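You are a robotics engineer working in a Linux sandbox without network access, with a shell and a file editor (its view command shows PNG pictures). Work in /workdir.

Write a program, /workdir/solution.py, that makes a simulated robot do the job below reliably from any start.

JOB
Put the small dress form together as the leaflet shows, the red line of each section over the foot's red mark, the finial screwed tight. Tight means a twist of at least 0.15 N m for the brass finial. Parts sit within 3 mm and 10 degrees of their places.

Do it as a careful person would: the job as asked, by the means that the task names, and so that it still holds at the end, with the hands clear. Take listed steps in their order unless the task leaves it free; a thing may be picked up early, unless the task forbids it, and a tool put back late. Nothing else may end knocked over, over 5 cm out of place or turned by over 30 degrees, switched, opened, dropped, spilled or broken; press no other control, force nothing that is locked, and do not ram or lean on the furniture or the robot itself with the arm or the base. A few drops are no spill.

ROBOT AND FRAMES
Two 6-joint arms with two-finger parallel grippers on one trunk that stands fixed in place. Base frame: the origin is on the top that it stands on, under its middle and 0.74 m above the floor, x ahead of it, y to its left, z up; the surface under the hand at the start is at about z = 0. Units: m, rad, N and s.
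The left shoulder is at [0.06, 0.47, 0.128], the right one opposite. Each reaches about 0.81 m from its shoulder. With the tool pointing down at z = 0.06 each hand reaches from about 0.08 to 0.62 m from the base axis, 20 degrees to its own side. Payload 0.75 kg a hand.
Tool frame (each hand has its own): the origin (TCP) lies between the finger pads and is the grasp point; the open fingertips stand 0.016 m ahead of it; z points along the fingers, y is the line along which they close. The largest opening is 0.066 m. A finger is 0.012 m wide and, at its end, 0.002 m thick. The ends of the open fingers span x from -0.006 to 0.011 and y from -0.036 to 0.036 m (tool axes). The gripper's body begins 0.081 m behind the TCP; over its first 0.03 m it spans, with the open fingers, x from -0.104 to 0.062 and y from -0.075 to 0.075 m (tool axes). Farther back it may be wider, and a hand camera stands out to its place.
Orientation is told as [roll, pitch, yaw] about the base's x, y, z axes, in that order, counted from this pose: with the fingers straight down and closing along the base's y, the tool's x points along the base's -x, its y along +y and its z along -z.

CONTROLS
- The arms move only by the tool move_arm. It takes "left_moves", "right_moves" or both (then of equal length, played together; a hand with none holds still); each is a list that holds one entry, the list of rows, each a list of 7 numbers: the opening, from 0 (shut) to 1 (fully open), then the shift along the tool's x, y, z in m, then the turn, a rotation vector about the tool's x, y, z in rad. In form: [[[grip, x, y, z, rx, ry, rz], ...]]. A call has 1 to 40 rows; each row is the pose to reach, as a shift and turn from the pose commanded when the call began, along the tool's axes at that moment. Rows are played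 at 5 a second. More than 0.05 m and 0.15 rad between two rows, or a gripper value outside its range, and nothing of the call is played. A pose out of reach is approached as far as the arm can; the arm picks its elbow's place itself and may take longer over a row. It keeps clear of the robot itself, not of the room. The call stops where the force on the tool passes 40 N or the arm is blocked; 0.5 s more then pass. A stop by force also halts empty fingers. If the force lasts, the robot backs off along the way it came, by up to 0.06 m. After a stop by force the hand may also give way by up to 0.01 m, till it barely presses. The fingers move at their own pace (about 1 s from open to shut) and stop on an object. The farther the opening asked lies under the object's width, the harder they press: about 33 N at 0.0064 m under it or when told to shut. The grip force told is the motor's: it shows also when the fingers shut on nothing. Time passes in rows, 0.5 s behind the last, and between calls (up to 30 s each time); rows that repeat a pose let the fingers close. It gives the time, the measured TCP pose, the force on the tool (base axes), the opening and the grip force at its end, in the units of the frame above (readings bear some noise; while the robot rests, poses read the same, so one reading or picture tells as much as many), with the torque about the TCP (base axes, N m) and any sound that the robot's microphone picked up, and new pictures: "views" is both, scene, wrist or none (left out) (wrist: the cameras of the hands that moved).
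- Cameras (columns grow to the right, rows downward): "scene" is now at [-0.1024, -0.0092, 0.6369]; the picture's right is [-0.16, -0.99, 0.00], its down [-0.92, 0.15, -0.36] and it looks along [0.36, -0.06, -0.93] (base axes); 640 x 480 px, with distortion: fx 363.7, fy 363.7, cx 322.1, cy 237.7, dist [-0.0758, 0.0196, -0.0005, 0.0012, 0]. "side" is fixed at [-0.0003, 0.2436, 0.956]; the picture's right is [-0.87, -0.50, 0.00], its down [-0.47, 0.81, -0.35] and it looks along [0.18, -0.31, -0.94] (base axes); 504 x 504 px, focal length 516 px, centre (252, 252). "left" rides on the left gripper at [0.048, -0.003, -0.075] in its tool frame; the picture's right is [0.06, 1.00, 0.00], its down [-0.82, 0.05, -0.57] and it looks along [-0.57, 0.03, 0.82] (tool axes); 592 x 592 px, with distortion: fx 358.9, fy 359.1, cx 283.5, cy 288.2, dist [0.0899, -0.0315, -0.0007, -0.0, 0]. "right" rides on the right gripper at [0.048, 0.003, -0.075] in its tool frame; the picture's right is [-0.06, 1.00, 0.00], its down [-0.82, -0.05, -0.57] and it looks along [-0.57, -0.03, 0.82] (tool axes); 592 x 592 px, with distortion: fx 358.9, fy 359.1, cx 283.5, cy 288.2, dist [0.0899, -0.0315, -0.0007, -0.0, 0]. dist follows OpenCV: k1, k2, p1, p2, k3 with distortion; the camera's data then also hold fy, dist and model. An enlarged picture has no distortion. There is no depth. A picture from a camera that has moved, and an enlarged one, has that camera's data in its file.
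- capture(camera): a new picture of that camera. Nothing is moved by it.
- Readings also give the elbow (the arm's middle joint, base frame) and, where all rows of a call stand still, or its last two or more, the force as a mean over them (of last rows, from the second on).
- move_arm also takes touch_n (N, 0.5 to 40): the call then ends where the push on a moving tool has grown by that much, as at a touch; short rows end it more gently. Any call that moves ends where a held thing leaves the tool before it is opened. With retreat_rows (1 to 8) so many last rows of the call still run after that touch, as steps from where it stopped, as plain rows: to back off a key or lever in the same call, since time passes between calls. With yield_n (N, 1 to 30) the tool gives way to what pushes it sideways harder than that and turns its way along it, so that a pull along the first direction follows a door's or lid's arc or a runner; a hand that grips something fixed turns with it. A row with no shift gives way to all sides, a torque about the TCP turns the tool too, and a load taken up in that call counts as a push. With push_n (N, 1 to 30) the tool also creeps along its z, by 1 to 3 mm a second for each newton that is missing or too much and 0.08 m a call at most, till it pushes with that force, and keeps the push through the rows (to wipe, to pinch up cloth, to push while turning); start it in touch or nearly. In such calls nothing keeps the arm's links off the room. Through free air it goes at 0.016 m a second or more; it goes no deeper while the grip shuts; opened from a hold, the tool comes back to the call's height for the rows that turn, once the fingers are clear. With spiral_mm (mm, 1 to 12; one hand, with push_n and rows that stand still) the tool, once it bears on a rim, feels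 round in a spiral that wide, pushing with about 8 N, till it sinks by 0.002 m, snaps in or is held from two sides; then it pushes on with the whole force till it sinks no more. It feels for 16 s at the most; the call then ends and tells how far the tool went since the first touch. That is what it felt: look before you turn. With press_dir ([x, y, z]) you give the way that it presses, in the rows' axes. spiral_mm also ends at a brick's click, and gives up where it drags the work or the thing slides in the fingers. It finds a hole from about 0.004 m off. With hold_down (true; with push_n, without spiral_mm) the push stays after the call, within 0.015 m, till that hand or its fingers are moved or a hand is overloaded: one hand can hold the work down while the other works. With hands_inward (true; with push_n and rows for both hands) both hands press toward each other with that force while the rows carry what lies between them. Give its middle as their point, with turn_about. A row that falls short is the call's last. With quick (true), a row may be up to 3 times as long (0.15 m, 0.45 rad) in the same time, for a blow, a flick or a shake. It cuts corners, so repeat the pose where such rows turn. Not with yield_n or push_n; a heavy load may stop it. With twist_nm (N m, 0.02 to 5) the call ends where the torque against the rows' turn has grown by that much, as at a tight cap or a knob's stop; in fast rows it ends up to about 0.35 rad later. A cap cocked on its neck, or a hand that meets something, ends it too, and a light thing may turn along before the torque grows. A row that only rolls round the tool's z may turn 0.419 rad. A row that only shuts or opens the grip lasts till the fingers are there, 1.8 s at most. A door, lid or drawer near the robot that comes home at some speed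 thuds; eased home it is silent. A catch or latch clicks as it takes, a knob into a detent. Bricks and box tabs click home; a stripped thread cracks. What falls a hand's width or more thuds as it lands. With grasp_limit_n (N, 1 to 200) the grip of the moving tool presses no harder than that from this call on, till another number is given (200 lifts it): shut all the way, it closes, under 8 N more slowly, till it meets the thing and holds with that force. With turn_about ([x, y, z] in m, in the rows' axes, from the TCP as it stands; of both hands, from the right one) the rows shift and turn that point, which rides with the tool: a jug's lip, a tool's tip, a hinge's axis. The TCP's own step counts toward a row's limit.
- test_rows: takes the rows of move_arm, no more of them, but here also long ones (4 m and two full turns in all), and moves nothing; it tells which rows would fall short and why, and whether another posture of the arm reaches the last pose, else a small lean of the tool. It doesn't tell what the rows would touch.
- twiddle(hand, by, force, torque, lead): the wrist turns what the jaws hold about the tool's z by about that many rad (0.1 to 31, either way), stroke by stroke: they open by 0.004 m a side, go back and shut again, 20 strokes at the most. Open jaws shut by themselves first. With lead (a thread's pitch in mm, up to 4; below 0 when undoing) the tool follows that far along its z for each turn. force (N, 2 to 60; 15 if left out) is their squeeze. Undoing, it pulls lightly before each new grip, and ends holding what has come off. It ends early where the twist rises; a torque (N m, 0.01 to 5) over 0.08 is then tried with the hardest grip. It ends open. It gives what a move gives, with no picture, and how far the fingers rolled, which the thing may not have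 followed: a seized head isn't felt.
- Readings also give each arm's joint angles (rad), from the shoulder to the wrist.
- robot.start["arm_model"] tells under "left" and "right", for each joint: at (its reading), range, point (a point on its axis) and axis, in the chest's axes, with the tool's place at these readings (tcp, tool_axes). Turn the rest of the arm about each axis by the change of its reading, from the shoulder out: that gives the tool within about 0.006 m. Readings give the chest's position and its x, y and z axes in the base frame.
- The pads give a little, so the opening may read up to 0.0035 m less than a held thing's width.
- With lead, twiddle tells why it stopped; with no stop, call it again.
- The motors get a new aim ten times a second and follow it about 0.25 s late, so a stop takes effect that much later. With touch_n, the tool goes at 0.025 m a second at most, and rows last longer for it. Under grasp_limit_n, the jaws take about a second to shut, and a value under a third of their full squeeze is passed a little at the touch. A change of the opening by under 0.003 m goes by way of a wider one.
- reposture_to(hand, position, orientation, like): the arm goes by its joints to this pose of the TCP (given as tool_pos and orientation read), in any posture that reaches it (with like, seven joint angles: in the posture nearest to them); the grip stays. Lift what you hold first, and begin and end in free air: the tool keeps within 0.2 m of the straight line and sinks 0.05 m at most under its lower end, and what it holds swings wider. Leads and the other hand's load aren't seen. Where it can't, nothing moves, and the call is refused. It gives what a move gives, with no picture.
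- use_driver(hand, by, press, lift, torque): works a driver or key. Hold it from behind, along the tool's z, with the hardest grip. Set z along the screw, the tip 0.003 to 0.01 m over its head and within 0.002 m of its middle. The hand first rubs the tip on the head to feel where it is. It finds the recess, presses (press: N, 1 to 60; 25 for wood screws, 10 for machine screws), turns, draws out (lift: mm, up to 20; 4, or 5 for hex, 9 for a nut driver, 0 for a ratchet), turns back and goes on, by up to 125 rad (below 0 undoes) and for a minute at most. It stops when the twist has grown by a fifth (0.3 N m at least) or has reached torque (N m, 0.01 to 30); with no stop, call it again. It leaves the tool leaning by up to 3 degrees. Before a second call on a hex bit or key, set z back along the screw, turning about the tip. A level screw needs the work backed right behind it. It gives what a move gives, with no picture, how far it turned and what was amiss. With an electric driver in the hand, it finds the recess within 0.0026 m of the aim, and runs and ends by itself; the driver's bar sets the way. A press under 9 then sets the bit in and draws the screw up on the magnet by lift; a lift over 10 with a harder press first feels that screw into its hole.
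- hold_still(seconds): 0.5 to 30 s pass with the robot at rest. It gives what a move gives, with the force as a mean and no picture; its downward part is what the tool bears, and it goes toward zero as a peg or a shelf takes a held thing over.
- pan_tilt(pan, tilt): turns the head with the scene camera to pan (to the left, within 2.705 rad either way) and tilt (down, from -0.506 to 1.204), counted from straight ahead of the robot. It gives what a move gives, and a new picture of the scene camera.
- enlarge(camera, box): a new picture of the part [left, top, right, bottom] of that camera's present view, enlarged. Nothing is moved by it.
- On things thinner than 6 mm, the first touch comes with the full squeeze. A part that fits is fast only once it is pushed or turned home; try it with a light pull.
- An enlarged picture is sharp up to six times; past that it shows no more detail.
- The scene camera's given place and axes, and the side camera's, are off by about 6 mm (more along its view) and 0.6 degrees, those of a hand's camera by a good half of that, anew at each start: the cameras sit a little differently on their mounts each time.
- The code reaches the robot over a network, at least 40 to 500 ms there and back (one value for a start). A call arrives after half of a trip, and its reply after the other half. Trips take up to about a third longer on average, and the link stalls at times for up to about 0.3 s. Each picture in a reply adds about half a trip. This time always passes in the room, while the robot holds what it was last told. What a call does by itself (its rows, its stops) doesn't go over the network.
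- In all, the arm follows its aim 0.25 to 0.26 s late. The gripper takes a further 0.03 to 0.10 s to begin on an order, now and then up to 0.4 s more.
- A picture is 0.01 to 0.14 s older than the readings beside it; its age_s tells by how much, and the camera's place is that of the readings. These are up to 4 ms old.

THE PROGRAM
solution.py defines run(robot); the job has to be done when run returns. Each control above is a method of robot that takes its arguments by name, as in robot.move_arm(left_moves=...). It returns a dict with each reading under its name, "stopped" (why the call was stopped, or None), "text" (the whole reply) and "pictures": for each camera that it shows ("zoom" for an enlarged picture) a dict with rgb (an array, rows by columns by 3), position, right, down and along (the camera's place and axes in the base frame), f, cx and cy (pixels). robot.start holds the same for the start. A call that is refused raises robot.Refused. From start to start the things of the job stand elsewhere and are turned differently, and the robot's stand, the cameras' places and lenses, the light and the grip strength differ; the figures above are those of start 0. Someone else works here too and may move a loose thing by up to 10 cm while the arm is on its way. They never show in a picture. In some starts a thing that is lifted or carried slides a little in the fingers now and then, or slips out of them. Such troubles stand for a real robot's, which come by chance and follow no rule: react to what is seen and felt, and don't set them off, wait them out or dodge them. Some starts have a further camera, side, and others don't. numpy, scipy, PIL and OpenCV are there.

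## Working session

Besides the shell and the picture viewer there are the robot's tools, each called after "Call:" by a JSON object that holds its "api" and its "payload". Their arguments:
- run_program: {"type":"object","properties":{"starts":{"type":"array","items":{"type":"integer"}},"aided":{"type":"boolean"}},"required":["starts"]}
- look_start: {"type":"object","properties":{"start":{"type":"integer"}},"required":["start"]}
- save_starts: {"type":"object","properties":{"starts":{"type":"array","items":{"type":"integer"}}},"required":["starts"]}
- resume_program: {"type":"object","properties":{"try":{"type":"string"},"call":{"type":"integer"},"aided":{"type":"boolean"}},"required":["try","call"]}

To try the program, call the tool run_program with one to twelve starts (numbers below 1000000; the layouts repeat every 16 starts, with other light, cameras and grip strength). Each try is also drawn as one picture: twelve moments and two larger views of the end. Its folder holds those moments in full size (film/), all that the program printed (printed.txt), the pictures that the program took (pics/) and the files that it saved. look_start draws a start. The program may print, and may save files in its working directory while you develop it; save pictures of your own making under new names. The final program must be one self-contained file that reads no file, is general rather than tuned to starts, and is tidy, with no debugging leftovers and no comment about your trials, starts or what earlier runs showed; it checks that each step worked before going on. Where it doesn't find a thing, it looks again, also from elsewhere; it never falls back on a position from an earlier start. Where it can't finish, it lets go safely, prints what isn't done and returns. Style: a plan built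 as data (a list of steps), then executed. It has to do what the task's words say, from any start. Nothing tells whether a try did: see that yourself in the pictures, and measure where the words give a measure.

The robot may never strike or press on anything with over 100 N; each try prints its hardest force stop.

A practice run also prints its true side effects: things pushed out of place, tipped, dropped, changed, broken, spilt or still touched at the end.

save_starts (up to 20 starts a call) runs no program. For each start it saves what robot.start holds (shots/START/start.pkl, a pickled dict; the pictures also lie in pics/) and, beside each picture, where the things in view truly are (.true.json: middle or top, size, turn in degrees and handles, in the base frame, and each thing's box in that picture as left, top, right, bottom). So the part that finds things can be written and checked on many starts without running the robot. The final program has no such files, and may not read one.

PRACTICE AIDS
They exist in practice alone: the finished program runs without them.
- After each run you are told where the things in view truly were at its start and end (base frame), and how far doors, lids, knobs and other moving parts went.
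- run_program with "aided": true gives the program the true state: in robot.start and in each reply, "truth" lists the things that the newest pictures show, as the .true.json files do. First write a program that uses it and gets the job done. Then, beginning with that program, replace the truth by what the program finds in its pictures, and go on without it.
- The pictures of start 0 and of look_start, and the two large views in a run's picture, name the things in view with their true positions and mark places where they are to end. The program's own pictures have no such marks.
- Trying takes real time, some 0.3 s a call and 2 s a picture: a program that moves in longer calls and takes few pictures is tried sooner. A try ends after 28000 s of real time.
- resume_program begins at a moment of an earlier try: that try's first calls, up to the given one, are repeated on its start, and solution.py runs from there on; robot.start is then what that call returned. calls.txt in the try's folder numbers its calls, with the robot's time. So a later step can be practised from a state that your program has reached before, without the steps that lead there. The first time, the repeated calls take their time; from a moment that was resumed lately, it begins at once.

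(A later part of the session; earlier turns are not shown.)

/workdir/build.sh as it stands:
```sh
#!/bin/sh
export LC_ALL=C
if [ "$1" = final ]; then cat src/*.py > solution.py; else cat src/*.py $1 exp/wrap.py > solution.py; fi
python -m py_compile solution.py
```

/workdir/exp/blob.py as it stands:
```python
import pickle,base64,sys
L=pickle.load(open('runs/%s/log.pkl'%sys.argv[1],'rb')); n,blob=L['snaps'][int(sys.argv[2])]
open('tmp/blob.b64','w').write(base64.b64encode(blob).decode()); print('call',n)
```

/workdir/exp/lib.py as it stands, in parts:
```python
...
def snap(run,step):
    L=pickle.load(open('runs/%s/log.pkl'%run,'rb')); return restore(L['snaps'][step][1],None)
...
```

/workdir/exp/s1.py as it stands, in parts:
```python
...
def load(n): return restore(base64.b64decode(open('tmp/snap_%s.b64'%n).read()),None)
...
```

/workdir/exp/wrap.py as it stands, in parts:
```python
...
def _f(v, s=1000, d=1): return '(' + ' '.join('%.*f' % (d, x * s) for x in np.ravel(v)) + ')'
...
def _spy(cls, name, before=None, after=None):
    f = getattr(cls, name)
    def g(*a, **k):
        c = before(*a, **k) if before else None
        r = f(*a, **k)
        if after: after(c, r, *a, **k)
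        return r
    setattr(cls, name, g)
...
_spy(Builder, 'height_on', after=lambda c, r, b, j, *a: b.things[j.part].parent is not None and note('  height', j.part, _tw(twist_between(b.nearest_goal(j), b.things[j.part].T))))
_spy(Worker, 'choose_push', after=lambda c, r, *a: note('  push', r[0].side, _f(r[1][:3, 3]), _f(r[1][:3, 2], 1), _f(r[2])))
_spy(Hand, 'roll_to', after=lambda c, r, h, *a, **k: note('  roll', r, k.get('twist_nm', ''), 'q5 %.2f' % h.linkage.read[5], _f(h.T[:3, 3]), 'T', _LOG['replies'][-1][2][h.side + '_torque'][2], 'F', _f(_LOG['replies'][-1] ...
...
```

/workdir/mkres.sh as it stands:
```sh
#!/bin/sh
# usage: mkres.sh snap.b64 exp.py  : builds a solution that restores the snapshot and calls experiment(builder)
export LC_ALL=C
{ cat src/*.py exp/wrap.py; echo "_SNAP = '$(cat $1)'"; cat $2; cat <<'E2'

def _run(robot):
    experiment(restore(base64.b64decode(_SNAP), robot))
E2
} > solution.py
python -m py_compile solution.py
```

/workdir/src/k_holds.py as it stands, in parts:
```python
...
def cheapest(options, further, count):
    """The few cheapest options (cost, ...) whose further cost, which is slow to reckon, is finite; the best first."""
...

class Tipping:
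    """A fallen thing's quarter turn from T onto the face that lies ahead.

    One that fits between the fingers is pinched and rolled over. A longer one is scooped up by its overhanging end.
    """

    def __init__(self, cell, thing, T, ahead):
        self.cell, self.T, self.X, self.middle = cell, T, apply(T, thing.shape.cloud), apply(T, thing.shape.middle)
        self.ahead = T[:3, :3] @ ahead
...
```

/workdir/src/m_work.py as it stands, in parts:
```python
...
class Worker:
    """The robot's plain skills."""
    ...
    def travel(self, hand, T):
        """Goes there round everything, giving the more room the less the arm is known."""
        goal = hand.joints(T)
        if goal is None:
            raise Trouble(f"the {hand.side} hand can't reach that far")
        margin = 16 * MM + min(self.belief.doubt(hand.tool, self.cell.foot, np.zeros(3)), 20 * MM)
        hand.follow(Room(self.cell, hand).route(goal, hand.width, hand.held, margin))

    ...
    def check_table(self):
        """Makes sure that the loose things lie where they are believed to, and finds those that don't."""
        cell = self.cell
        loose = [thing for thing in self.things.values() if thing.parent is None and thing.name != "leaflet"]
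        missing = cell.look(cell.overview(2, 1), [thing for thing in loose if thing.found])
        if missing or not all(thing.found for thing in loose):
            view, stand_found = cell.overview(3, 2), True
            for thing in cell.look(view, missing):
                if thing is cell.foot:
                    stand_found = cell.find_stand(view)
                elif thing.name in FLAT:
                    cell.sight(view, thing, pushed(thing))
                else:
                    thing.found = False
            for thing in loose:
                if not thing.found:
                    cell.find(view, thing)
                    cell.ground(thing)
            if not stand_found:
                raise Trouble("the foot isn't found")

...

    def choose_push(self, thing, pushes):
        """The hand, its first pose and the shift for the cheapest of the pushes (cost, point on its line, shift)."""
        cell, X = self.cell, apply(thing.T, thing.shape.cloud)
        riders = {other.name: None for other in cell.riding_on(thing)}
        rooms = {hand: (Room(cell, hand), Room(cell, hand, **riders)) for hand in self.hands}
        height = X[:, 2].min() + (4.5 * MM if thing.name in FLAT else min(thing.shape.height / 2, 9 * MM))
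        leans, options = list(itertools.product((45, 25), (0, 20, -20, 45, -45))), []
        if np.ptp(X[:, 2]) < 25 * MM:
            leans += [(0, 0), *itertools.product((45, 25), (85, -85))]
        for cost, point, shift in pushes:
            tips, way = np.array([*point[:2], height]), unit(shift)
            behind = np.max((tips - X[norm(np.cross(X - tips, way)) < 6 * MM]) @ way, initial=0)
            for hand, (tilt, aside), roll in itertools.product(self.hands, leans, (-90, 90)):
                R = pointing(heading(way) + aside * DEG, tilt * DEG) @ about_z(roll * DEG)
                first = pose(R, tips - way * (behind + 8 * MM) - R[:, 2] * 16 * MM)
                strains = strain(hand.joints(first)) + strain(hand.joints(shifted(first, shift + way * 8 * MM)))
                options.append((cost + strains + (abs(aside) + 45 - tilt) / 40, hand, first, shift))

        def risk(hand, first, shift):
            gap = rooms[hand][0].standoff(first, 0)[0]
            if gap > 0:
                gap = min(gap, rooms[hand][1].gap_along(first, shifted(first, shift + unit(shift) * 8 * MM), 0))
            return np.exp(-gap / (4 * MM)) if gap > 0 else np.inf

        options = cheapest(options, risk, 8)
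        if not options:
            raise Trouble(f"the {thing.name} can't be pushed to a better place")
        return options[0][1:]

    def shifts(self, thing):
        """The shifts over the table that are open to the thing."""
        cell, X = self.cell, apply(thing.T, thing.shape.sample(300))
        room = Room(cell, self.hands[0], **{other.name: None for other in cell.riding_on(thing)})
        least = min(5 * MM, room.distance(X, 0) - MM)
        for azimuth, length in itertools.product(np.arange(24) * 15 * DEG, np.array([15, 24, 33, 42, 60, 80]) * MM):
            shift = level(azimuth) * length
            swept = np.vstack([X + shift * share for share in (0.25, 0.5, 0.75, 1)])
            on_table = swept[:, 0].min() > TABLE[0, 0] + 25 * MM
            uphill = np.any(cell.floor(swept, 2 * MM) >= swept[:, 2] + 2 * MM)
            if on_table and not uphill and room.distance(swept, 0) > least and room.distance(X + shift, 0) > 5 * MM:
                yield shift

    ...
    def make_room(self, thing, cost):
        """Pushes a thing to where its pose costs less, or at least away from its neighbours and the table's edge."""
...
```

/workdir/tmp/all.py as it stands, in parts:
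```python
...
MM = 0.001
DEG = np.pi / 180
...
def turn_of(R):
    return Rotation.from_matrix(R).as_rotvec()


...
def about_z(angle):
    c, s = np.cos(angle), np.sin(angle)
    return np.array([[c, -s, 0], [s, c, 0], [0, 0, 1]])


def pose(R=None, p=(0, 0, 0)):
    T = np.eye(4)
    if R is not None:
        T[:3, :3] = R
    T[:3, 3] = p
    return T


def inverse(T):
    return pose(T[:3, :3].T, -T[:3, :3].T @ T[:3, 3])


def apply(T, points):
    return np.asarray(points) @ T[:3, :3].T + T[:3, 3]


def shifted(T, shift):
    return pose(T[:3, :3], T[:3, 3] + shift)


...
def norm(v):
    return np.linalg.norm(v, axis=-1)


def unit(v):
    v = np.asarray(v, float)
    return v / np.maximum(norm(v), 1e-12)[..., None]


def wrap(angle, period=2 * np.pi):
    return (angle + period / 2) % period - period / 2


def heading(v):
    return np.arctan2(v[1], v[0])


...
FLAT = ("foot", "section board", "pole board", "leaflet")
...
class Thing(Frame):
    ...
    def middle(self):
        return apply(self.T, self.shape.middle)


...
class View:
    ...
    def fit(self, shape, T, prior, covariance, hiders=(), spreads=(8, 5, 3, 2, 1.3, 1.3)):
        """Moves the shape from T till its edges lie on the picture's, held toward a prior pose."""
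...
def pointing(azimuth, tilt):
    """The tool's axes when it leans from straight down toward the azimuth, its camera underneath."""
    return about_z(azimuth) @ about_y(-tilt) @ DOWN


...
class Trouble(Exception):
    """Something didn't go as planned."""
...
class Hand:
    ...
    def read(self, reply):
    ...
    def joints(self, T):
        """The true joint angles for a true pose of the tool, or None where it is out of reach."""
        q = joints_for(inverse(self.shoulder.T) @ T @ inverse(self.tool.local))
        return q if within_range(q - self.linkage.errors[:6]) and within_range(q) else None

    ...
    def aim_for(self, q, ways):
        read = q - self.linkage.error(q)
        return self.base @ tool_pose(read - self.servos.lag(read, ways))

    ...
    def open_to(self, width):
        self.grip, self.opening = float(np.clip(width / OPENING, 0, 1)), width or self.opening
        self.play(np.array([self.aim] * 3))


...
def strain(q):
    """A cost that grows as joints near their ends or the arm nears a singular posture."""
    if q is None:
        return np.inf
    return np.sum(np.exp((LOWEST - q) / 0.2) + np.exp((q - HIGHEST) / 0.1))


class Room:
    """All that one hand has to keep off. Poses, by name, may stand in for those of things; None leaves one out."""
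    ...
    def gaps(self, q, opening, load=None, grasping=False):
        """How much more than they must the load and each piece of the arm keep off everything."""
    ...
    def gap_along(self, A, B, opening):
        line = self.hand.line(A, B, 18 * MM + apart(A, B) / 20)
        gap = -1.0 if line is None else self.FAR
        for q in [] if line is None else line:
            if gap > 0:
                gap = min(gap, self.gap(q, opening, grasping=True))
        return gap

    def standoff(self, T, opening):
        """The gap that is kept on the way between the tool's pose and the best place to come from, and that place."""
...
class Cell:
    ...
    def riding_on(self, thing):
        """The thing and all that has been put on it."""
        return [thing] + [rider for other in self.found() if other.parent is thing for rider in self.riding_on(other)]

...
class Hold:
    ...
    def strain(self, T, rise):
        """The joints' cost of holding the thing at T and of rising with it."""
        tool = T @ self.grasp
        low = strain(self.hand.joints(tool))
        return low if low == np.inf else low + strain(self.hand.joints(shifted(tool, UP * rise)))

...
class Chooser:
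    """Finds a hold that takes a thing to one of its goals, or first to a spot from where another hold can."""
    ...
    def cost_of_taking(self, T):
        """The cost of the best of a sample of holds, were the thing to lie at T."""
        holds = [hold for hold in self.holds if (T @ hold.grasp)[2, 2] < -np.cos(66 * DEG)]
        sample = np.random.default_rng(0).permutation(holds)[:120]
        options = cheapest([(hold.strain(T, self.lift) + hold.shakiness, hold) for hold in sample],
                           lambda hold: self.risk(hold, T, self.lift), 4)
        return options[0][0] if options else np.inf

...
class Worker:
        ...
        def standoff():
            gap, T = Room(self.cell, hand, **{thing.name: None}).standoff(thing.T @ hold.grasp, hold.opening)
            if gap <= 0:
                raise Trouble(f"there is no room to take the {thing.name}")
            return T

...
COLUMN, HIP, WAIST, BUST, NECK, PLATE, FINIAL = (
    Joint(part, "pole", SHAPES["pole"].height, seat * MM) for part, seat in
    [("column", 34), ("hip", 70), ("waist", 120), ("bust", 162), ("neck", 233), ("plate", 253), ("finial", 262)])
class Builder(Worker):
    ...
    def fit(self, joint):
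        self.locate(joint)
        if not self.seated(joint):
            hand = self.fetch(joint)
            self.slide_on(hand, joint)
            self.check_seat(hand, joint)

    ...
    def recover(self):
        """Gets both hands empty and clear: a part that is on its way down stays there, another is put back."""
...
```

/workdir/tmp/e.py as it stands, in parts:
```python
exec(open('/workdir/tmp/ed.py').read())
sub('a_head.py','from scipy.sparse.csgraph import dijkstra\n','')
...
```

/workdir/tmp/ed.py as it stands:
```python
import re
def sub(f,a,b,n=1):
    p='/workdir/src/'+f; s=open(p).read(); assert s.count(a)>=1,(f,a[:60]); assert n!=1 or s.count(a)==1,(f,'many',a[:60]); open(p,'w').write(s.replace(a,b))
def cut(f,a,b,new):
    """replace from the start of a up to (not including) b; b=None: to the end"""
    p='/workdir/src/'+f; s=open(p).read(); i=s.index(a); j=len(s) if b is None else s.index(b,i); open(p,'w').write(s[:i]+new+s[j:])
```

```bash
cd /workdir && grep -l "MAKE_ROOM" runs/*/notes.txt | while read f; do echo $f; grep -A3 "MAKE_ROOM" $f | grep -E "MAKE_ROOM|push " | head -8; done 2>/dev/null | tail -70; for r in runs/*start13 runs/*start45 runs/*start61; do echo $r; grep -A12 "FETCH plate" $r/notes.txt | grep -v " see " | head -16; done
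```

```text
219 MAKE_ROOM bust  771s
219   push right (292.4 27.7 20.6) (-0.5 0.5 -0.7) (-10.6 10.6 0.0)
232 MAKE_ROOM bust  840s
232   push left (292.4 79.1 20.5) (-0.7 0.0 -0.7) (-15.0 0.0 0.0)
246 MAKE_ROOM bust  913s
246   push right (280.9 44.7 20.5) (-0.6 0.4 -0.7) (-13.0 7.5 0.0)
runs/020_start61/notes.txt
283 MAKE_ROOM plate  1018s
283   push left (28.1 323.2 15.7) (0.5 0.5 -0.7) (10.6 10.6 0.0)
296 MAKE_ROOM plate  1097s
298 MAKE_ROOM plate  1159s
300 MAKE_ROOM plate  1232s
302 MAKE_ROOM plate  1300s
304 MAKE_ROOM plate  1358s
306 MAKE_ROOM plate  1416s
runs/026_start61/notes.txt
  2 MAKE_ROOM plate  799s
  2   push left (21.1 340.1 15.7) (0.5 0.5 -0.7) (80.0 0.0 0.0)
 20 MAKE_ROOM plate  860s
 20   push left (99.7 346.0 15.8) (0.4 0.6 -0.7) (58.0 15.5 0.0)
runs/027_start53/notes.txt
275 MAKE_ROOM bust  862s
280 MAKE_ROOM bust  880s
285 MAKE_ROOM bust  901s
runs/033_start101/notes.txt
180 MAKE_ROOM waist  1072s
180   push left (96.1 166.4 28.3) (0.7 0.2 -0.7) (58.0 15.5 0.0)
runs/033_start104/notes.txt
104 MAKE_ROOM hip  759s
104   push left (16.0 339.0 20.3) (0.6 0.4 -0.7) (77.3 -20.7 0.0)
429 MAKE_ROOM finial  2352s
runs/033_start105/notes.txt
262 MAKE_ROOM finial  1447s
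262   push left (126.4 -48.1 23.9) (0.4 0.0 -0.9) (58.0 -15.5 0.0)
282 MAKE_ROOM finial  1582s
282   push right (181.1 -59.4 20.4) (0.7 0.2 -0.7) (33.0 0.0 0.0)
runs/033_start97/notes.txt
152 MAKE_ROOM bust  980s
152   push left (130.8 338.4 20.4) (-0.6 0.4 -0.7) (-58.0 -15.5 0.0)
runs/034_start102/notes.txt
255 MAKE_ROOM waist  1233s
255   push left (283.6 -77.5 28.7) (-0.4 -0.6 -0.7) (-30.0 -52.0 0.0)
383 MAKE_ROOM waist  1716s
404 MAKE_ROOM waist  1789s
404   push right (225.1 -53.6 30.7) (-0.4 -0.2 -0.9) (-56.6 -56.6 0.0)
464 MAKE_ROOM waist  2062s
464   push left (226.3 -48.7 27.9) (-0.5 -0.5 -0.7) (-56.6 -56.6 0.0)
524 MAKE_ROOM waist  2363s
runs/034_start104/notes.txt
 94 MAKE_ROOM hip  605s
 94   push left (15.2 339.8 20.3) (0.6 0.4 -0.7) (77.3 -20.7 0.0)
runs/034_start109/notes.txt
235 MAKE_ROOM plate  1043s
235   push left (26.1 336.1 15.7) (0.5 0.5 -0.7) (80.0 0.0 0.0)
253 MAKE_ROOM plate  1134s
255 MAKE_ROOM plate  1181s
257 MAKE_ROOM plate  1223s
259 MAKE_ROOM plate  1270s
261 MAKE_ROOM plate  1304s
263 MAKE_ROOM plate  1336s
runs/034_start112/notes.txt
298 MAKE_ROOM finial  1342s
298   push right (128.0 -125.7 24.1) (-0.5 0.5 -0.7) (-60.0 0.0 0.0)
316 MAKE_ROOM finial  1447s
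316   push right (94.4 -111.1 26.1) (-0.4 0.6 -0.7) (-40.6 10.9 0.0)
335 MAKE_ROOM finial  1582s
335   push right (0.4 -95.9 24.7) (0.6 0.4 -0.7) (13.0 7.5 0.0)
runs/034_start113/notes.txt
163 MAKE_ROOM bust  814s
163   push left (124.7 338.9 20.3) (-0.6 0.4 -0.7) (-58.0 -15.5 0.0)
runs/006_start13
runs/007_start13
runs/016_start45
236 FETCH plate 959s
236  choose NONE
236 MAKE_ROOM plate 963s
236 PUSH plate  963s
236 CHOOSE_PUSH plate  963s
236   push left (14.7 346.0 15.8) (0.6 0.4 -0.7) (93.6 -16.5 0.0)
237   grip left 0.0 -> 0.0
238   move left 1 to (-17 323 54) err (0.6 -0.4 -0.4)(0.0 -0.3 -0.0) F (1 0 -1)
240   move left 1 to (15 346 17) err (0.3 -0.1 0.6)(0.2 0.0 -0.0) F (-1 0 -1)
241   move left 1 to (115 329 16) err (-1.0 1.0 -0.3)(-0.3 0.2 -0.2) F (1 1 -0)
242   move left 1 to (117 328 15) err (-0.6 -0.4 -1.1)(0.1 0.1 -0.1) F (-1 -1 -1)
243   move left 1 to (89 312 43) err (0.3 -0.1 0.3)(-0.1 0.2 -0.1) F (0 -1 0)
--
277 FETCH plate 1408s
277  choose NONE
277 MAKE_ROOM plate 1413s
runs/018_start61
289 FETCH plate 1267s
289 BRING_WITHIN_REACH plate 1267s
289   awkward plate 0.13
289  choose plate left angle -30 (-1.6 -5.8 18.6) (80 220 8)
289 PICK  plate  1282s
289 APPROACH  plate 1282s
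290   grip left 49.9 -> 50.0
291   move left 1 to (50 316 65) err (0.6 0.0 -0.6)(0.3 -0.2 -0.1) F (0 -1 -1)
292 TROUBLE the plate leans otherwise than it seemed
292 RECOVER 1299s
293   move left 1 to (329 469 278) err (-0.6 -0.7 -0.2)(-0.1 -0.1 -0.2) F (0 -0 -0)
--
295 FETCH plate 1310s
295 BRING_WITHIN_REACH plate 1310s
295   awkward plate 0.13
295  choose plate left angle -30 (0.0 -6.0 18.6) (80 220 8)
runs/019_start61
248 FETCH plate 949s
248 BRING_WITHIN_REACH plate 949s
248   awkward plate 0.13
248  choose plate left angle -30 (-5.8 1.6 18.6) (80 220 8)
248 PICK  plate  968s
248 APPROACH  plate 968s
249   grip left 49.9 -> 50.0
250   move left 1 to (48 316 66) err (-0.5 1.1 -0.4)(0.2 0.1 -0.2) F (1 0 -1)
252 TROUBLE the left hand was unable to reach a pose
252 RECOVER 985s
252 LET_GO left 985s
--
258 FETCH plate 1000s
258 BRING_WITHIN_REACH plate 1000s
258   awkward plate 0.13
258  choose plate left angle -30 (-5.8 1.6 18.6) (80 220 8)
runs/020_start61
283 FETCH plate 1011s
283 BRING_WITHIN_REACH plate 1011s
283   awkward plate 0.13
283 STAND_UP plate 1011s
283  choose NONE
283 MAKE_ROOM plate  1018s
283 PUSH plate  1018s
283 CHOOSE_PUSH plate  1018s
283   push left (28.1 323.2 15.7) (0.5 0.5 -0.7) (10.6 10.6 0.0)
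284   grip left 0.0 -> 0.0
285   move left 1 to (1 296 55) err (0.4 0.2 0.2)(0.2 -0.0 -0.3) F (-1 -1 -0)
287   move left 1 to (28 323 16) err (-0.3 0.1 0.3)(-0.1 0.1 0.2) F (0 1 -0)
--
298 FETCH plate 1153s
298 BRING_WITHIN_REACH plate 1153s
298   awkward plate 0.13
runs/026_start61
  2 FETCH plate 794s
  2 BRING_WITHIN_REACH plate 794s
  2   awkward plate 0.13
  2 STAND_UP plate 794s
  2  choose NONE
  2 MAKE_ROOM plate  799s
  2 PUSH plate  801s
  2 CHOOSE_PUSH plate  801s
  2   push left (21.1 340.1 15.7) (0.5 0.5 -0.7) (80.0 0.0 0.0)
  3   grip left 0.0 -> 0.0
  4   move left 1 to (-6 312 55) err (0.5 -0.1 0.6)(0.2 0.0 -0.1) F (-1 -0 -1)
  6   move left 1 to (21 340 16) err (-0.1 -0.2 0.2)(0.1 -0.0 0.3) F (-0 -0 -0)grep: runs/006_start13/notes.txt: No such file or directory
grep: runs/007_start13/notes.txt: No such file or directory
```

```bash
cd /workdir && ls runs/034_start109/pics/*left.png | tail -4; ls runs/; grep -v " see " runs/026_start61/notes.txt | head -70 | cut -c1-130
```

```text
runs/034_start109/pics/231_left.png
runs/034_start109/pics/235_left.png
runs/034_start109/pics/241_left.png
runs/034_start109/pics/278_left.png
002_start1
003_start9
004_start1
005_start7
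006_start13
007_start13
007_start21
007_start41
007_start59
007_start78
007_start83
008_start1
008_start11
009_start11
010_start11
010_start18
010_start20
010_start23
011_start11
011_start16
011_start17
011_start18
011_start20
011_start22
011_start23
011_start26
012_start16
013_start16
014_start1
015_start16
016_start32
016_start33
016_start34
016_start35
016_start38
016_start40
016_start41
016_start42
016_start44
016_start45
017_start33
017_start34
018_start43
018_start46
018_start47
018_start48
018_start50
018_start52
018_start54
018_start55
018_start56
018_start57
018_start58
018_start61
019_start47
019_start49
019_start50
019_start51
019_start52
019_start54
019_start57
019_start60
019_start61
019_start62
019_start63
019_start64
020_start37
020_start52
020_start53
020_start61
021_start53
022_start53
023_start53
024_start53
025_start53
026_start61
027_start53
028_start62
029_start62
030_start62
031_start62
032_start62
033_start100
033_start101
033_start102
033_start103
033_start104
033_start105
033_start106
033_start107
033_start96
033_start97
033_start98
033_start99
034_start102
034_start104
034_start108
034_start109
034_start110
034_start111
034_start112
034_start113
034_start114
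034_start115
034_start116
034_start117
  0 FIT plate 791s
  0 CHECK_TABLE 791s
  2 FETCH plate 794s
  2 BRING_WITHIN_REACH plate 794s
  2   awkward plate 0.13
  2 STAND_UP plate 794s
  2  choose NONE
  2 MAKE_ROOM plate  799s
  2 PUSH plate  801s
  2 CHOOSE_PUSH plate  801s
  2   push left (21.1 340.1 15.7) (0.5 0.5 -0.7) (80.0 0.0 0.0)
  3   grip left 0.0 -> 0.0
  4   move left 1 to (-6 312 55) err (0.5 -0.1 0.6)(0.2 0.0 -0.1) F (-1 -0 -1)
  6   move left 1 to (21 340 16) err (-0.1 -0.2 0.2)(0.1 -0.0 0.3) F (-0 -0 -0)
  7   move left 1 to (109 340 16) err (-0.0 -0.0 0.0)(-0.2 0.1 -0.4) F (0 -0 0)
  8   move left 1 to (108 339 16) err (-0.8 -0.9 0.1)(-0.2 0.2 0.0) F (0 1 -0)
  9   move left 1 to (83 319 44) err (-0.6 -0.4 -0.1)(-0.0 0.3 -0.1) F (-0 -1 -1)
 10   move left 1 to (330 470 279) err (0.2 0.0 1.0)(-0.1 -0.0 0.0) F (1 1 1)
 11   grip left 66.0 -> 66.0
 11 CHECK_TABLE 842s
 19    cand plate 0.83
 20   find plate True (128 361 6) tilt 0
 20  choose NONE
 20 MAKE_ROOM plate  860s
 20 PUSH plate  866s
 20 CHOOSE_PUSH plate  866s
 20   push left (99.7 346.0 15.8) (0.4 0.6 -0.7) (58.0 15.5 0.0)
 21   grip left 0.0 -> 0.0
 22   move left 1 to (80 313 54) err (-0.1 0.7 -0.4)(0.2 -0.1 0.0) F (0 -1 -1)
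 24   move left 1 to (100 346 15) err (0.5 -0.8 -0.3)(-0.1 0.0 0.1) F (0 -1 -1)
 25   move left 1 to (165 364 16) err (-0.2 0.3 0.4)(-0.2 0.1 -0.4) F (-0 0 -0)
 26   move left 1 to (165 363 16) err (0.0 -1.2 0.3)(-0.4 -0.1 0.1) F (0 -1 -0)
 27   move left 1 to (145 337 45) err (-0.5 -0.2 0.4)(-0.0 0.0 -0.1) F (1 -1 -1)
 28   move left 1 to (330 470 278) err (-0.2 0.4 0.0)(-0.0 -0.0 0.1) F (0 -0 1)
 29   grip left 66.0 -> 66.0
 29 CHECK_TABLE 911s
 37    cand plate 0.86
 38   find plate True (176 390 6) tilt 0
 38  choose plate left angle -30 (0.6 -2.4 18.6) direct
 38 PICK  plate  937s
 38 APPROACH  plate 937s
 39   grip left 49.9 -> 50.0
 40   move left 1 to (205 379 66) err (0.1 -0.1 -0.3)(-0.1 -0.0 0.0) F (1 1 -0)
 42   move left 1 to (179 390 19) err (-0.3 0.7 0.2)(0.1 -0.1 -0.1) F (-1 1 -0)
 43   grip left 0.0 -> 30.0
 44   move left 1 to (180 390 59) err (0.7 0.3 -0.1)(0.1 -0.2 -0.2) F (0 0 -0)
 45 SLIDE_ON left plate 955s
 45 BRING_OVER left plate  955s
 47   move left 2 to (145 -13 321) err (-0.4 0.5 -0.2)(0.2 0.1 -0.3) F (-0 1 -1)
 47 LINE_UP left plate 969s
 50   move left 1 to (144 -15 306) err (-0.7 -1.2 -3.3)(0.3 0.2 0.1) F (-1 -0 1)
 51   move left 1 to (145 -14 308) err (0.1 -0.4 -1.3)(0.0 -0.0 0.1) F (-0 -2 1)
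 51 LINE_UP left plate 978s
 53   move left 1 to (145 -14 306) err (-0.4 0.5 0.7)(-0.1 0.1 -0.1) F (0 0 -1)
 54   move left 1 to (146 -15 282) err (-0.3 0.0 0.8)(-0.2 -0.1 0.0) F (-0 -1 1)
 54 LINE_UP left plate 988s
 55   height plate (0.7 -0.7 0.5)(-0.2 0.2 -0.0)
 55 LET_GO left pole 990s
 56   grip left 66.0 -> 66.0
 57   move left 1 to (129 4 330) err (-0.3 -1.4 -1.6)(0.2 -0.1 -0.1) F (-0 -2 2)
 57 CHECK_SEAT left plate 996s
 60   move left 1 to (330 469 279) err (-0.2 -0.9 0.9)(-0.1 -0.2 0.0) F (0 0 0)
 61   height plate (0.0 0.1 -0.4)(0.0 0.0 -0.5)
 61 SCREW_ON finial 1011s
 61 CHECK_TABLE 1011s
 63 FETCH finial 1013s
 63 BRING_WITHIN_REACH finial 1013s
 63   awkward finial inf
 63 PUSH foot  1014s
 63 CHOOSE_PUSH foot  1014s
```

View /workdir/runs/034_start109/film.png

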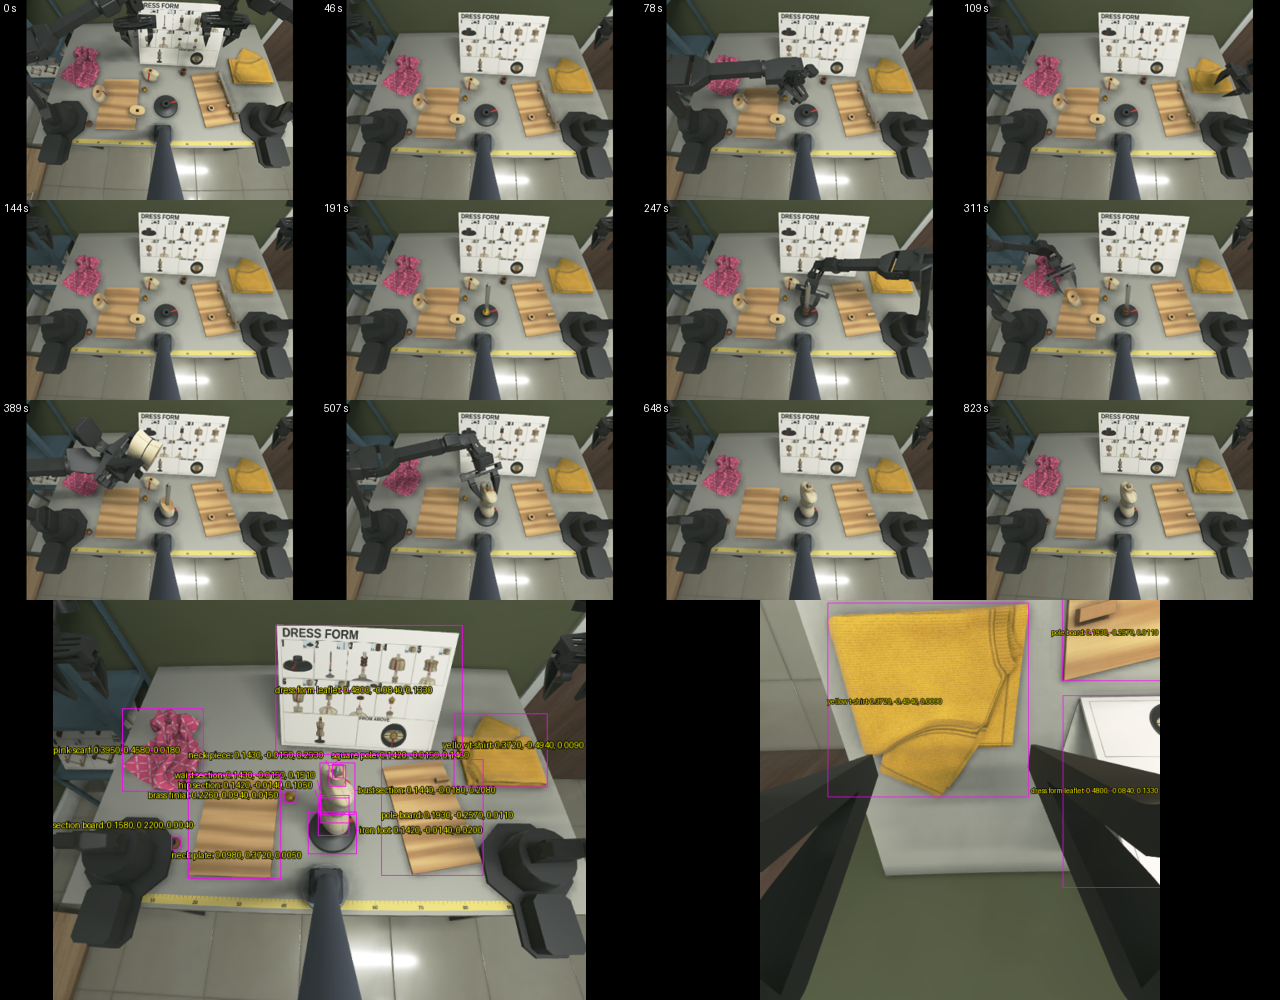

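```bash
cd /workdir && export LC_ALL=C OMP_NUM_THREADS=1 && cp -r src old/src_ctx10 && cat > tmp/h1.py <<'E'
exec(open('exp/lib.py').read())
b=snap('034_start109',10); cell=b.cell; t=b.things['plate']; print(_f(t.middle), [ (n,_f(x.middle,d=0)) for n,x in b.things.items() if x.found and x.parent is None])
ch=Chooser(cell,t)
print('take map')
for y in np.arange(400,319,-15):
    row=[]
    for x in np.arange(-40,221,20):
        T=shifted(t.T,np.array([x*MM,y*MM,t.middle[2]])-t.middle); ch.risks.clear()
        c=ch.cost_of_taking(T); row.append('%4.1f'%c if c<np.inf else '   -')
    print(y,' '.join(row))
print('   ',' '.join('%4d'%x for x in np.arange(-40,221,20)))
hand=cell.hands[0]; room=Room(cell,hand,plate=None)
for tilt in (25,35,45,55):
  for roll in (0,180):
    out=[]
    for az in range(0,360,15):
        R=pointing(az*DEG,tilt*DEG)@about_z(roll*DEG)
        corner=min((R@np.array([s*6,0,16])*MM for s in (-1,1)),key=lambda c:c[2])
        first=pose(R,t.middle-corner); q=hand.joints(first)
        if q is None: continue
        g=room.standoff(first,0)[0]
        if g>0: out.append('%d:s%.1f g%.0f [%s]'%(az,strain(q),g*1000,' '.join('%.0f'%(room.gap_along(first,shifted(first,np.array(s)*MM),0)*1000) for s in ([40,0,0],[80,0,0],[120,0,0],[-40,0,0]))))
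    print(tilt,roll,out)
E
time python tmp/h1.py
```

```text
(58.1 344.0 4.4) [('foot', '(148 -20 20)'), ('plate', '(58 344 4)'), ('finial', '(233 87 15)'), ('section board', '(168 214 4)'), ('pole board', '(196 -264 4)'), ('leaflet', '(463 -95 133)')]
take map
400    -    -    -    -    -    -    -    -    -    -    -    -  1.7    -
385    -    -    -    -    -    -    -    -    -    -    -  1.0  1.0  1.8
370  1.2    -    -    -    -    -    -    -    -    -    -  0.8  1.1  0.8
355  0.7  0.7    -    -    -    -    -    -    -    -  0.8  0.8  0.9  0.1
340  0.7  0.7  0.6    -    -    -    -    -    -  1.8  0.9  0.9  0.5  0.1
325  0.7  0.6  0.5  3.9    -    -    -    -    -    -  3.6  1.8  1.4  1.1
     -40  -20    0   20   40   60   80  100  120  140  160  180  200  220
25 0 []
25 180 []
35 0 []
35 180 ['45:s0.1 g7 [-2 -2 -3 7]']
45 0 []
45 180 ['45:s0.1 g10 [2 -1 -1 10]', '60:s0.0 g10 [3 3 3 10]']
55 0 []
55 180 []
real	0m13.925s
user	0m13.549s
sys	0m0.172s
```

```bash
cd /workdir && export LC_ALL=C OMP_NUM_THREADS=1 && cat > tmp/e1.py <<'E'
exec(open('/workdir/tmp/ed.py').read())
s=open('src/m_work.py').read()
a=s.index('    def choose_push(self'); b=s.index('    def shifts(self')
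s=s[:a]+s[b:]
s=s.replace('''        cell = self.cell
        hand, first, shift = self.choose_push(thing, pushes)
        first, way = inverse(thing.T) @ first, unit(shift)
        hand.open_to(0)
        self.travel(hand, Room(cell, hand).standoff(thing.T @ first, 0)[1])
''','''        cell, pushing = self.cell, Pushing(self.cell, thing)
        hand, first, shift = pushing.choose(pushes)
        hand.open_to(0)
        self.travel(hand, pushing.standoff(hand, first)[1])
        first, way = inverse(thing.T) @ first, unit(shift)
''')
open('src/m_work.py','w').write(s)
s=open('src/k_holds.py').read()
new='''class Pushing:
    """The ways to shift a thing with the shut fingertips. The plate would slide off them, so its hole is hooked."""

    def __init__(self, cell, thing):
        self.cell, self.thing, self.X, self.standoffs = cell, thing, apply(thing.T, thing.shape.cloud), {}
        self.hooked = thing.name == "plate" and abs(thing.T[2, 2]) > 0.9
        riders = {other.name: None for other in cell.riding_on(thing)}
        self.under_way = {hand: Room(cell, hand, **riders) for hand in cell.hands}
        self.coming = self.under_way if self.hooked else {hand: Room(cell, hand) for hand in cell.hands}

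    def in_hole(self):
        """The cost and the tool's pose for each way to set a corner of the fingertips in the thing's hole."""
        for azimuth, tilt, side in itertools.product(range(0, 360, 15), (45, 35), (1, -1)):
            R = pointing(azimuth * DEG, tilt * DEG)
            yield (45 - tilt) / 40, pose(R * [side, side, 1], self.thing.middle - R @ [8 * MM, 0, 15 * MM])

    def behind(self, point, way):
        """The cost and the tool's pose for each way to set the fingertips behind the thing, in line with the point."""
        X, leans = self.X, list(itertools.product((45, 25), (0, 20, -20, 45, -45)))
        if np.ptp(X[:, 2]) < 25 * MM:
            leans += [(0, 0), *itertools.product((45, 25), (85, -85))]
        height = 4.5 * MM if self.thing.name in FLAT else min(self.thing.shape.height / 2, 9 * MM)
        tips = np.array([*point[:2], X[:, 2].min() + height])
        tips -= way * (np.max((tips - X[norm(np.cross(X - tips, way)) < 6 * MM]) @ way, initial=0) + 8 * MM)
        for (tilt, aside), side in itertools.product(leans, (1, -1)):
            R = pointing(heading(way) + aside * DEG, tilt * DEG) @ about_z(side * np.pi / 2)
            corner = np.clip(R[:, 0] @ way * 3, -1, 1) * 5 * MM
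            yield (abs(aside) + 45 - tilt) / 40, pose(R, tips - R @ [corner, 0, 16 * MM])

    def standoff(self, hand, first):
        key = hand, first.tobytes()
        if key not in self.standoffs:
            self.standoffs[key] = self.coming[hand].standoff(first, 0)
        return self.standoffs[key]

    def risk(self, hand, first, shift):
        gap = self.standoff(hand, first)[0]
        if gap > 0:
            gap = min(gap, self.under_way[hand].gap_along(first, shifted(first, shift + unit(shift) * 8 * MM), 0))
        return np.exp(-gap / (4 * MM)) if gap > 0 else np.inf

    def choose(self, pushes):
        """The hand, its first pose and the shift for the cheapest of the pushes (cost, point on its line, shift)."""
        options = []
        for cost, point, shift in pushes:
            starts = self.in_hole() if self.hooked else self.behind(point, unit(shift))
            for (more, first), hand in itertools.product(starts, self.cell.hands):
                more += strain(hand.joints(first))
                if more < np.inf:
                    more += strain(hand.joints(shifted(first, shift + unit(shift) * 8 * MM)))
                options.append((cost + more, hand, first, shift))
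        options = cheapest(options, self.risk, 8)
        if not options:
            raise Trouble(f"the {self.thing.name} can't be pushed to a better place")
        return options[0][1:]


class Tipping:'''
s=s.replace('class Tipping:',new)
open('src/k_holds.py','w').write(s)
s=open('exp/wrap.py').read()
s=s.replace("_spy(Worker, 'choose_push',","_spy(Pushing, 'choose',")
open('exp/wrap.py','w').write(s)
E
python tmp/e1.py && ./build.sh && cat > tmp/h2.py <<'E'
exec(open('exp/lib.py').read())
b=snap('034_start109',10); cell=b.cell; t=b.things['plate']
class Done(Exception): pass
def push(self,thing,pushes):
    t0=time.time(); pushes=list(pushes); t1=time.time(); r=Pushing(cell,thing).choose(pushes); print(len(pushes),'%.1f %.1f'%(t1-t0,time.time()-t1),r[0].side,_f(r[1][:3,3]),_f(r[1][:3,2],1,2),_f(r[1][:3,0],1,2),_f(r[2])); thing.local=shifted(thing.local,r[2])
Worker.push=push
T0=t.local
for d in ([0,0],[0,5],[0,10],[-15,8],[20,0],[40,10],[60,20],[-5,-5]):
  t.local=shifted(T0,np.r_[d,0]*MM); print('from',_f(t.middle,d=0))
  for k in range(4):
    ch=Chooser(cell,t); c=ch.cost_of_taking(t.T)
    if c<np.inf: print('  takeable',_f(t.middle,d=0),c); break
    try: b.make_room(t,ch.cost_of_taking)
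    except Trouble as e: print(e); break
E
time python tmp/h2.py
```

```text
from (58 344 4)
29 0.0 1.0 left (55.6 339.7 20.7) (0.35 0.61 -0.71) (0.35 0.61 0.71) (80.0 0.0 0.0)
  takeable (138 344 4) 0.8218151836883075
from (58 349 4)
the plate can't be pushed to a better place
from (58 354 4)
the plate can't be pushed to a better place
from (43 352 4)
the plate can't be pushed to a better place
from (78 344 4)
29 0.0 1.7 left (75.6 339.7 20.7) (0.35 0.61 -0.71) (0.35 0.61 0.71) (80.0 0.0 0.0)
  takeable (158 344 4) 0.8152728633658725
from (98 354 4)
the plate can't be pushed to a better place
from (118 364 4)
the plate can't be pushed to a better place
from (53 339 4)
24 0.0 0.8 left (50.6 334.7 20.7) (0.35 0.61 -0.71) (0.35 0.61 0.71) (-58.0 -15.5 0.0)
  takeable (-5 323 4) 0.4962137988697081
real	0m47.742s
user	0m47.542s
sys	0m0.147s
```

```bash
cd /workdir && export LC_ALL=C OMP_NUM_THREADS=1 && cat > tmp/h3.py <<'E'
exec(open('exp/lib.py').read())
b=snap('034_start109',10); cell=b.cell; t=b.things['plate']
hand=cell.hands[0]; room=Room(cell,hand,plate=None)
B=b.things['section board']; print('board',[_f(c[:2],d=0) for c in apply(B.T,B.shape.corners)[::2]], 'shoulder',_f(hand.shoulder.T[:3,3]), _f(hand.linkage.errors[:6],57.3))
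for y in (344,354):
  for tilt in (35,45,55):
   for az in (30,45,60,75,90):
    out=[]
    for x in (58,78,98,118,138):
        R=pointing(az*DEG,tilt*DEG); T=pose(R*[-1,-1,1],np.array([x,y,4.5])*MM-R@[8*MM,0,15*MM]); q=hand.joints(T)
        if q is None: out.append('--'); continue
        g=np.array(list(room.gaps(q,0,grasping=True))); k=g.argmin(); out.append('%s %.0f'%(['f','f','body','wrist','fore','upper','barred'][k],max(-99,g[k]*1000)))
    print(y,tilt,az,out)
E
time python tmp/h3.py
```

```text
board ['(301 117)', '(31 121)', '(304 307)', '(34 311)'] shoulder (65.0 468.3 129.1) (-0.1 0.4 -0.2 -2.4 -2.1 -3.1)
344 35 30 ['body -4', 'barred -6', 'barred -11', 'barred -12', 'barred -12']
344 35 45 ['body 6', 'body 1', 'body -3', 'body -4', 'body -3']
344 35 60 ['barred -2', 'barred -2', 'body 11', 'body 9', 'body 8']
344 35 75 ['barred -5', 'barred -5', 'barred -2', 'f 21', 'body 27']
344 35 90 ['barred -8', 'barred -7', 'barred -5', 'barred -0', 'body 30']
344 45 30 ['body -2', 'body -4', 'barred -8', 'barred -13', 'barred -14']
344 45 45 ['body 11', 'body 7', 'body 1', 'body -2', 'body -2']
344 45 60 ['f 10', 'body 11', 'body 3', 'body 3', 'body 3']
344 45 75 ['barred -2', 'barred -2', 'body 3', 'body 3', 'body 3']
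344 45 90 ['barred -5', 'barred -5', 'barred -2', 'body 3', 'body 3']
344 55 30 ['body -16', 'body -16', 'body -16', 'body -16', 'body -16']
344 55 45 ['body -16', 'body -16', 'body -16', 'body -16', 'body -24']
344 55 60 ['body -16', 'body -16', 'body -24', 'body -24', 'body -24']
344 55 75 ['body -24', 'body -24', 'body -24', 'body -24', 'body -24']
344 55 90 ['body -24', 'body -24', 'body -24', 'body -24', 'body -24']
354 35 30 ['barred -11', 'barred -11', 'barred -12', 'barred -12', 'barred -12']
354 35 45 ['barred -9', 'barred -9', 'barred -8', 'barred -7', 'barred -7']
354 35 60 ['barred -12', 'barred -12', 'barred -8', 'barred -4', 'body 2']
354 35 75 ['barred -15', 'barred -15', 'barred -12', 'barred -6', 'body 17']
354 35 90 ['barred -18', 'barred -17', 'barred -15', 'barred -9', 'f 18']
354 45 30 ['body -4', 'barred -8', 'barred -13', 'barred -19', 'barred -22']
354 45 45 ['barred -5', 'barred -5', 'body -4', 'body -4', 'barred -5']
354 45 60 ['barred -9', 'barred -8', 'barred -5', 'body 3', 'body 3']
354 45 75 ['barred -12', 'barred -12', 'barred -8', 'barred -2', 'body 3']
354 45 90 ['barred -15', 'barred -14', 'barred -12', 'barred -6', 'body 3']
354 55 30 ['body -16', 'body -16', 'body -16', 'barred -17', 'barred -20']
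354 55 45 ['body -16', 'body -16', 'body -16', 'body -16', 'body -24']
354 55 60 ['body -16', 'body -16', 'body -24', 'body -24', 'body -24']
354 55 75 ['body -24', 'body -24', 'body -24', 'body -24', 'body -24']
354 55 90 ['body -24', 'body -24', 'body -24', 'body -24', 'body -24']
real	0m2.155s
user	0m2.036s
sys	0m0.115s
```

```bash
cd /workdir && export LC_ALL=C OMP_NUM_THREADS=1; python exp/blob.py 034_start109 10 && cat > tmp/x.py <<'E'
def experiment(b):
    cell=b.cell; t=b.things['plate']; hand=cell.hands[0]; hand.open_to(0)
    room=Room(cell,hand,plate=None)
    def hook(x,y,az,tilt):
        R=pointing(az*DEG,tilt*DEG); return pose(R*[-1,-1,1],np.array([x,y,4.5])*MM-R@[8*MM,0,15*MM])
    b.travel(hand,room.standoff(hook(58,344,60,45),0)[1])
    out=[]; shown=0
    for x in (58,98):
      for az,tilt in ((45,45),(60,45),(75,45),(45,35),(60,35)):
        line=[]
        for y in range(344,380,4):
            T=hook(x,y,az,tilt); q=hand.joints(T)
            if q is None: continue
            A=inverse(hand.aim)@hand.aim_for(q,np.zeros(6))
            r=cell.robot.test_rows(left_moves=[[[0,*A[:3,3].tolist(),*turn_of(A[:3,:3]).tolist()]]])
            g=list(room.gaps(q,0,grasping=True))[-1]
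            out.append((x,y,az,tilt,g,r['text']))
    pickle.dump(out,open('probe.pkl','wb'))
    for k in range(3):
        try: b.fit(PLATE); break
        except Trouble as e: print(e); b.recover()
E
./mkres.sh tmp/blob.b64 tmp/x.py
```

```text
call 233
```

Call:
{"api": "resume_program", "payload": {"try": "034_start109", "call": 233, "aided": true}}

```text
start 109: the program ran to its end; ended at 684 s after 132 calls; force stops 0; side effects: none; picture: runs/035_start109/film.png
truly, at the start (base frame, m): iron foot middle [0.142, -0.014, 0.02], turned 26.0 degrees; square pole middle [0.202, -0.316, 0.028], turned 100.0 degrees; wooden column middle [0.334, -0.108, 0.018], turned 44.0 degrees; hip section middle [0.192, 0.313, 0.033], turned 6.0 degrees; waist section middle [0.104, 0.119, 0.028], turned 89.0 degrees; bust section middle [0.3, 0.065, 0.036], turned -110.0 degrees; neck piece middle [0.126, -0.228, 0.018], turned -91.0 degrees; neck plate middle [0.047, 0.348, 0.005], turned 96.0 degrees; brass finial middle [0.226, 0.094, 0.015], turned 169.0 degrees; dress form leaflet middle [0.48, -0.084, 0.133], turned -93.0 degrees; pole board middle [0.193, -0.257, 0.011], turned -80.0 degrees; section board middle [0.158, 0.22, 0.004], turned -90.0 degrees; yellow t-shirt middle [0.372, -0.494, 0.009], its own corners (two of the hem, then the upper outer ends) [[0.438, -0.373, 0.002], [0.431, -0.374, 0.016], [0.509, -0.475, 0.009], [0.519, -0.485, 0.01]], the middle of its top edge [0.276, -0.397, 0.023], 32% lying open; pink scarf middle [0.395, 0.458, 0.018], its own corners [[0.434, 0.434, 0.001], [0.495, 0.54, 0.001], [0.3, 0.551, 0.001], [0.266, 0.391, 0.001]], 37% lying open
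truly, at the end (base frame, m): iron foot middle [0.142, -0.014, 0.02], turned 26.0 degrees; square pole middle [0.142, -0.015, 0.146], turned -154.0 degrees; wooden column middle [0.143, -0.015, 0.062], turned -155.0 degrees; hip section middle [0.142, -0.014, 0.105], turned 26.0 degrees; waist section middle [0.143, -0.015, 0.151], turned 26.0 degrees; bust section middle [0.144, -0.018, 0.208], turned 24.0 degrees; neck piece middle [0.142, -0.015, 0.253], turned -64.0 degrees; neck plate middle [0.142, -0.015, 0.268], turned -154.0 degrees; brass finial middle [0.226, 0.094, 0.015], turned 169.0 degrees; pink scarf middle [0.395, 0.458, 0.018], its own corners [[0.434, 0.434, 0.001], [0.495, 0.54, 0.001], [0.3, 0.551, 0.001], [0.266, 0.391, 0.001]], 37% lying open; yellow t-shirt middle [0.372, -0.494, 0.009], its own corners (two of the hem, then the upper outer ends) [[0.438, -0.373, 0.002], [0.431, -0.374, 0.016], [0.509, -0.475, 0.009], [0.519, -0.485, 0.01]], the middle of its top edge [0.276, -0.397, 0.023], 32% lying open; pole board middle [0.193, -0.257, 0.011], turned -80.0 degrees; section board middle [0.158, 0.22, 0.004], turned -90.0 degrees; dress form leaflet middle [0.48, -0.084, 0.133], turned -93.0 degrees
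calls 132 real 845s cpu 25s troubles 0
```

```bash
cd /workdir && export LC_ALL=C && grep -v " see " runs/035_start109/notes.txt | head -40 | cut -c1-130; python - <<'E'
import pickle,collections
o=pickle.load(open('runs/035_start109/probe.pkl','rb'))
print(o[0][5][:300]); print(o[8][5][:500])
d=collections.OrderedDict()
for x,y,az,tilt,g,t in o: d.setdefault((x,az,tilt),[]).append('%d:%.0f%s'%(y,min(g*1000,9),'' if t==o[0][5] or 'fall short' not in t and 'short' not in t else 'X'))
for k,v in d.items(): print(k,' '.join(v))
E
```

```text
  1   grip left 0.0 -> 0.0
  2   move left 1 to (36 306 61) err (0.3 -0.3 0.9)(-0.0 0.1 -0.1) F (0 -1 -1)
 92 FIT plate 698s
 92 CHECK_TABLE 698s
 94 FETCH plate 701s
 94 BRING_WITHIN_REACH plate 701s
 94   awkward plate 0.13
 94 STAND_UP plate 701s
 94  choose NONE
 94 MAKE_ROOM plate  709s
 94 PUSH plate  712s
 94   push left (55.6 339.7 20.7) (0.4 0.6 -0.7) (80.0 0.0 0.0)
 95   grip left 0.0 -> 0.0
 96   move left 1 to (37 307 59) err (0.5 0.6 -0.2)(-0.0 -0.0 -0.1) F (0 -0 -1)
 98   move left 1 to (56 339 21) err (0.0 -0.5 -0.1)(0.1 0.1 0.1) F (0 0 0)
 99   move left 1 to (144 339 22) err (-0.1 -0.5 0.9)(-0.2 0.1 -0.3) F (0 0 0)
100   move left 1 to (143 340 21) err (-0.1 0.1 0.4)(0.0 0.1 0.1) F (-0 2 -1)
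101   move left 1 to (124 315 49) err (0.2 -0.1 -0.0)(-0.3 0.2 -0.1) F (0 1 -2)
102   move left 1 to (331 470 281) err (0.8 -0.2 2.6)(0.0 -0.3 -0.1) F (-1 -0 0)
103   grip left 66.0 -> 66.0
103 CHECK_TABLE 755s
111    cand plate 0.79
112   find plate True (142 349 6) tilt 0
112  choose plate left angle -30 (-2.2 -1.3 18.6) direct
112 PICK  plate  770s
112 APPROACH  plate 770s
113   grip left 49.9 -> 49.9
114   move left 1 to (161 327 66) err (-0.1 1.3 -0.3)(0.1 0.2 0.0) F (-0 0 0)
116   move left 1 to (144 347 18) err (-0.8 -0.1 -0.4)(0.2 0.1 0.1) F (1 -0 -1)
117   grip left 0.0 -> 30.4
118   move left 1 to (145 347 58) err (0.9 -0.4 -0.3)(-0.1 -0.0 -0.2) F (0 -1 0)
119 SLIDE_ON left plate 791s
119 BRING_OVER left plate  791s
120   move left 2 to (149 -18 322) err (0.1 0.5 1.6)(-0.2 0.0 -0.2) F (2 -2 0)
120 LINE_UP left plate 808s
123   move left 1 to (148 -18 311) err (-1.1 1.4 1.8)(-0.0 0.0 0.1) F (-0 1 -0)
123 LINE_UP left plate 817s
125   move left 1 to (149 -19 306) err (-0.1 0.5 1.2)(0.1 -0.0 -0.0) F (0 -1 2)
126   move left 1 to (149 -20 282) err (0.5 -0.8 -0.3)(0.0 0.0 0.1) F (2 -2 4)
126 LINE_UP left plate 828s
every row is in reach
left hand would fall short: row 1 (row 1: the arm would meet the robot's body; short by 0.031 m and 0.105 rad; no clear posture reaches the last pose from here)
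(58, 45, 45) 344:9 348:9 352:-3 356:-7X 360:-11X 364:-15X 368:-19X 372:-23X 376:-27X
(58, 60, 45) 344:9 348:-3 352:-7 356:-11X 360:-15X 364:-19X 368:-23X 372:-26X 376:-30X
(58, 75, 45) 344:-2 348:-6 352:-10X 356:-14X 360:-18X 364:-22X 368:-26X 372:-29X 376:-30X
(58, 45, 35) 344:9 348:-3X 352:-7X 356:-11X 360:-15X 364:-19X 368:-23X 372:-27X 376:-31X
(58, 60, 35) 344:-2 348:-6 352:-10X 356:-14X 360:-18X 364:-22X 368:-26X 372:-29X 376:-32X
(98, 45, 45) 344:9 348:9X 352:-0X 356:-4X 360:-8X 364:-12X 368:-15X 372:-19X 376:-23X
(98, 60, 45) 344:9 348:9 352:-3 356:-7 360:-11 364:-14X 368:-18X 372:-22X 376:-25X
(98, 75, 45) 344:9 348:-3 352:-7 356:-10 360:-14 364:-18X 368:-21X 372:-25X 376:-28X
(98, 45, 35) 344:9X 348:-2X 352:-6X 356:-10X 360:-14X 364:-18X 368:-21X 372:-25X 376:-29X
(98, 60, 35) 344:9 348:-3 352:-7 356:-10 360:-14X 364:-18X 368:-22X 372:-25X 376:-29X
```

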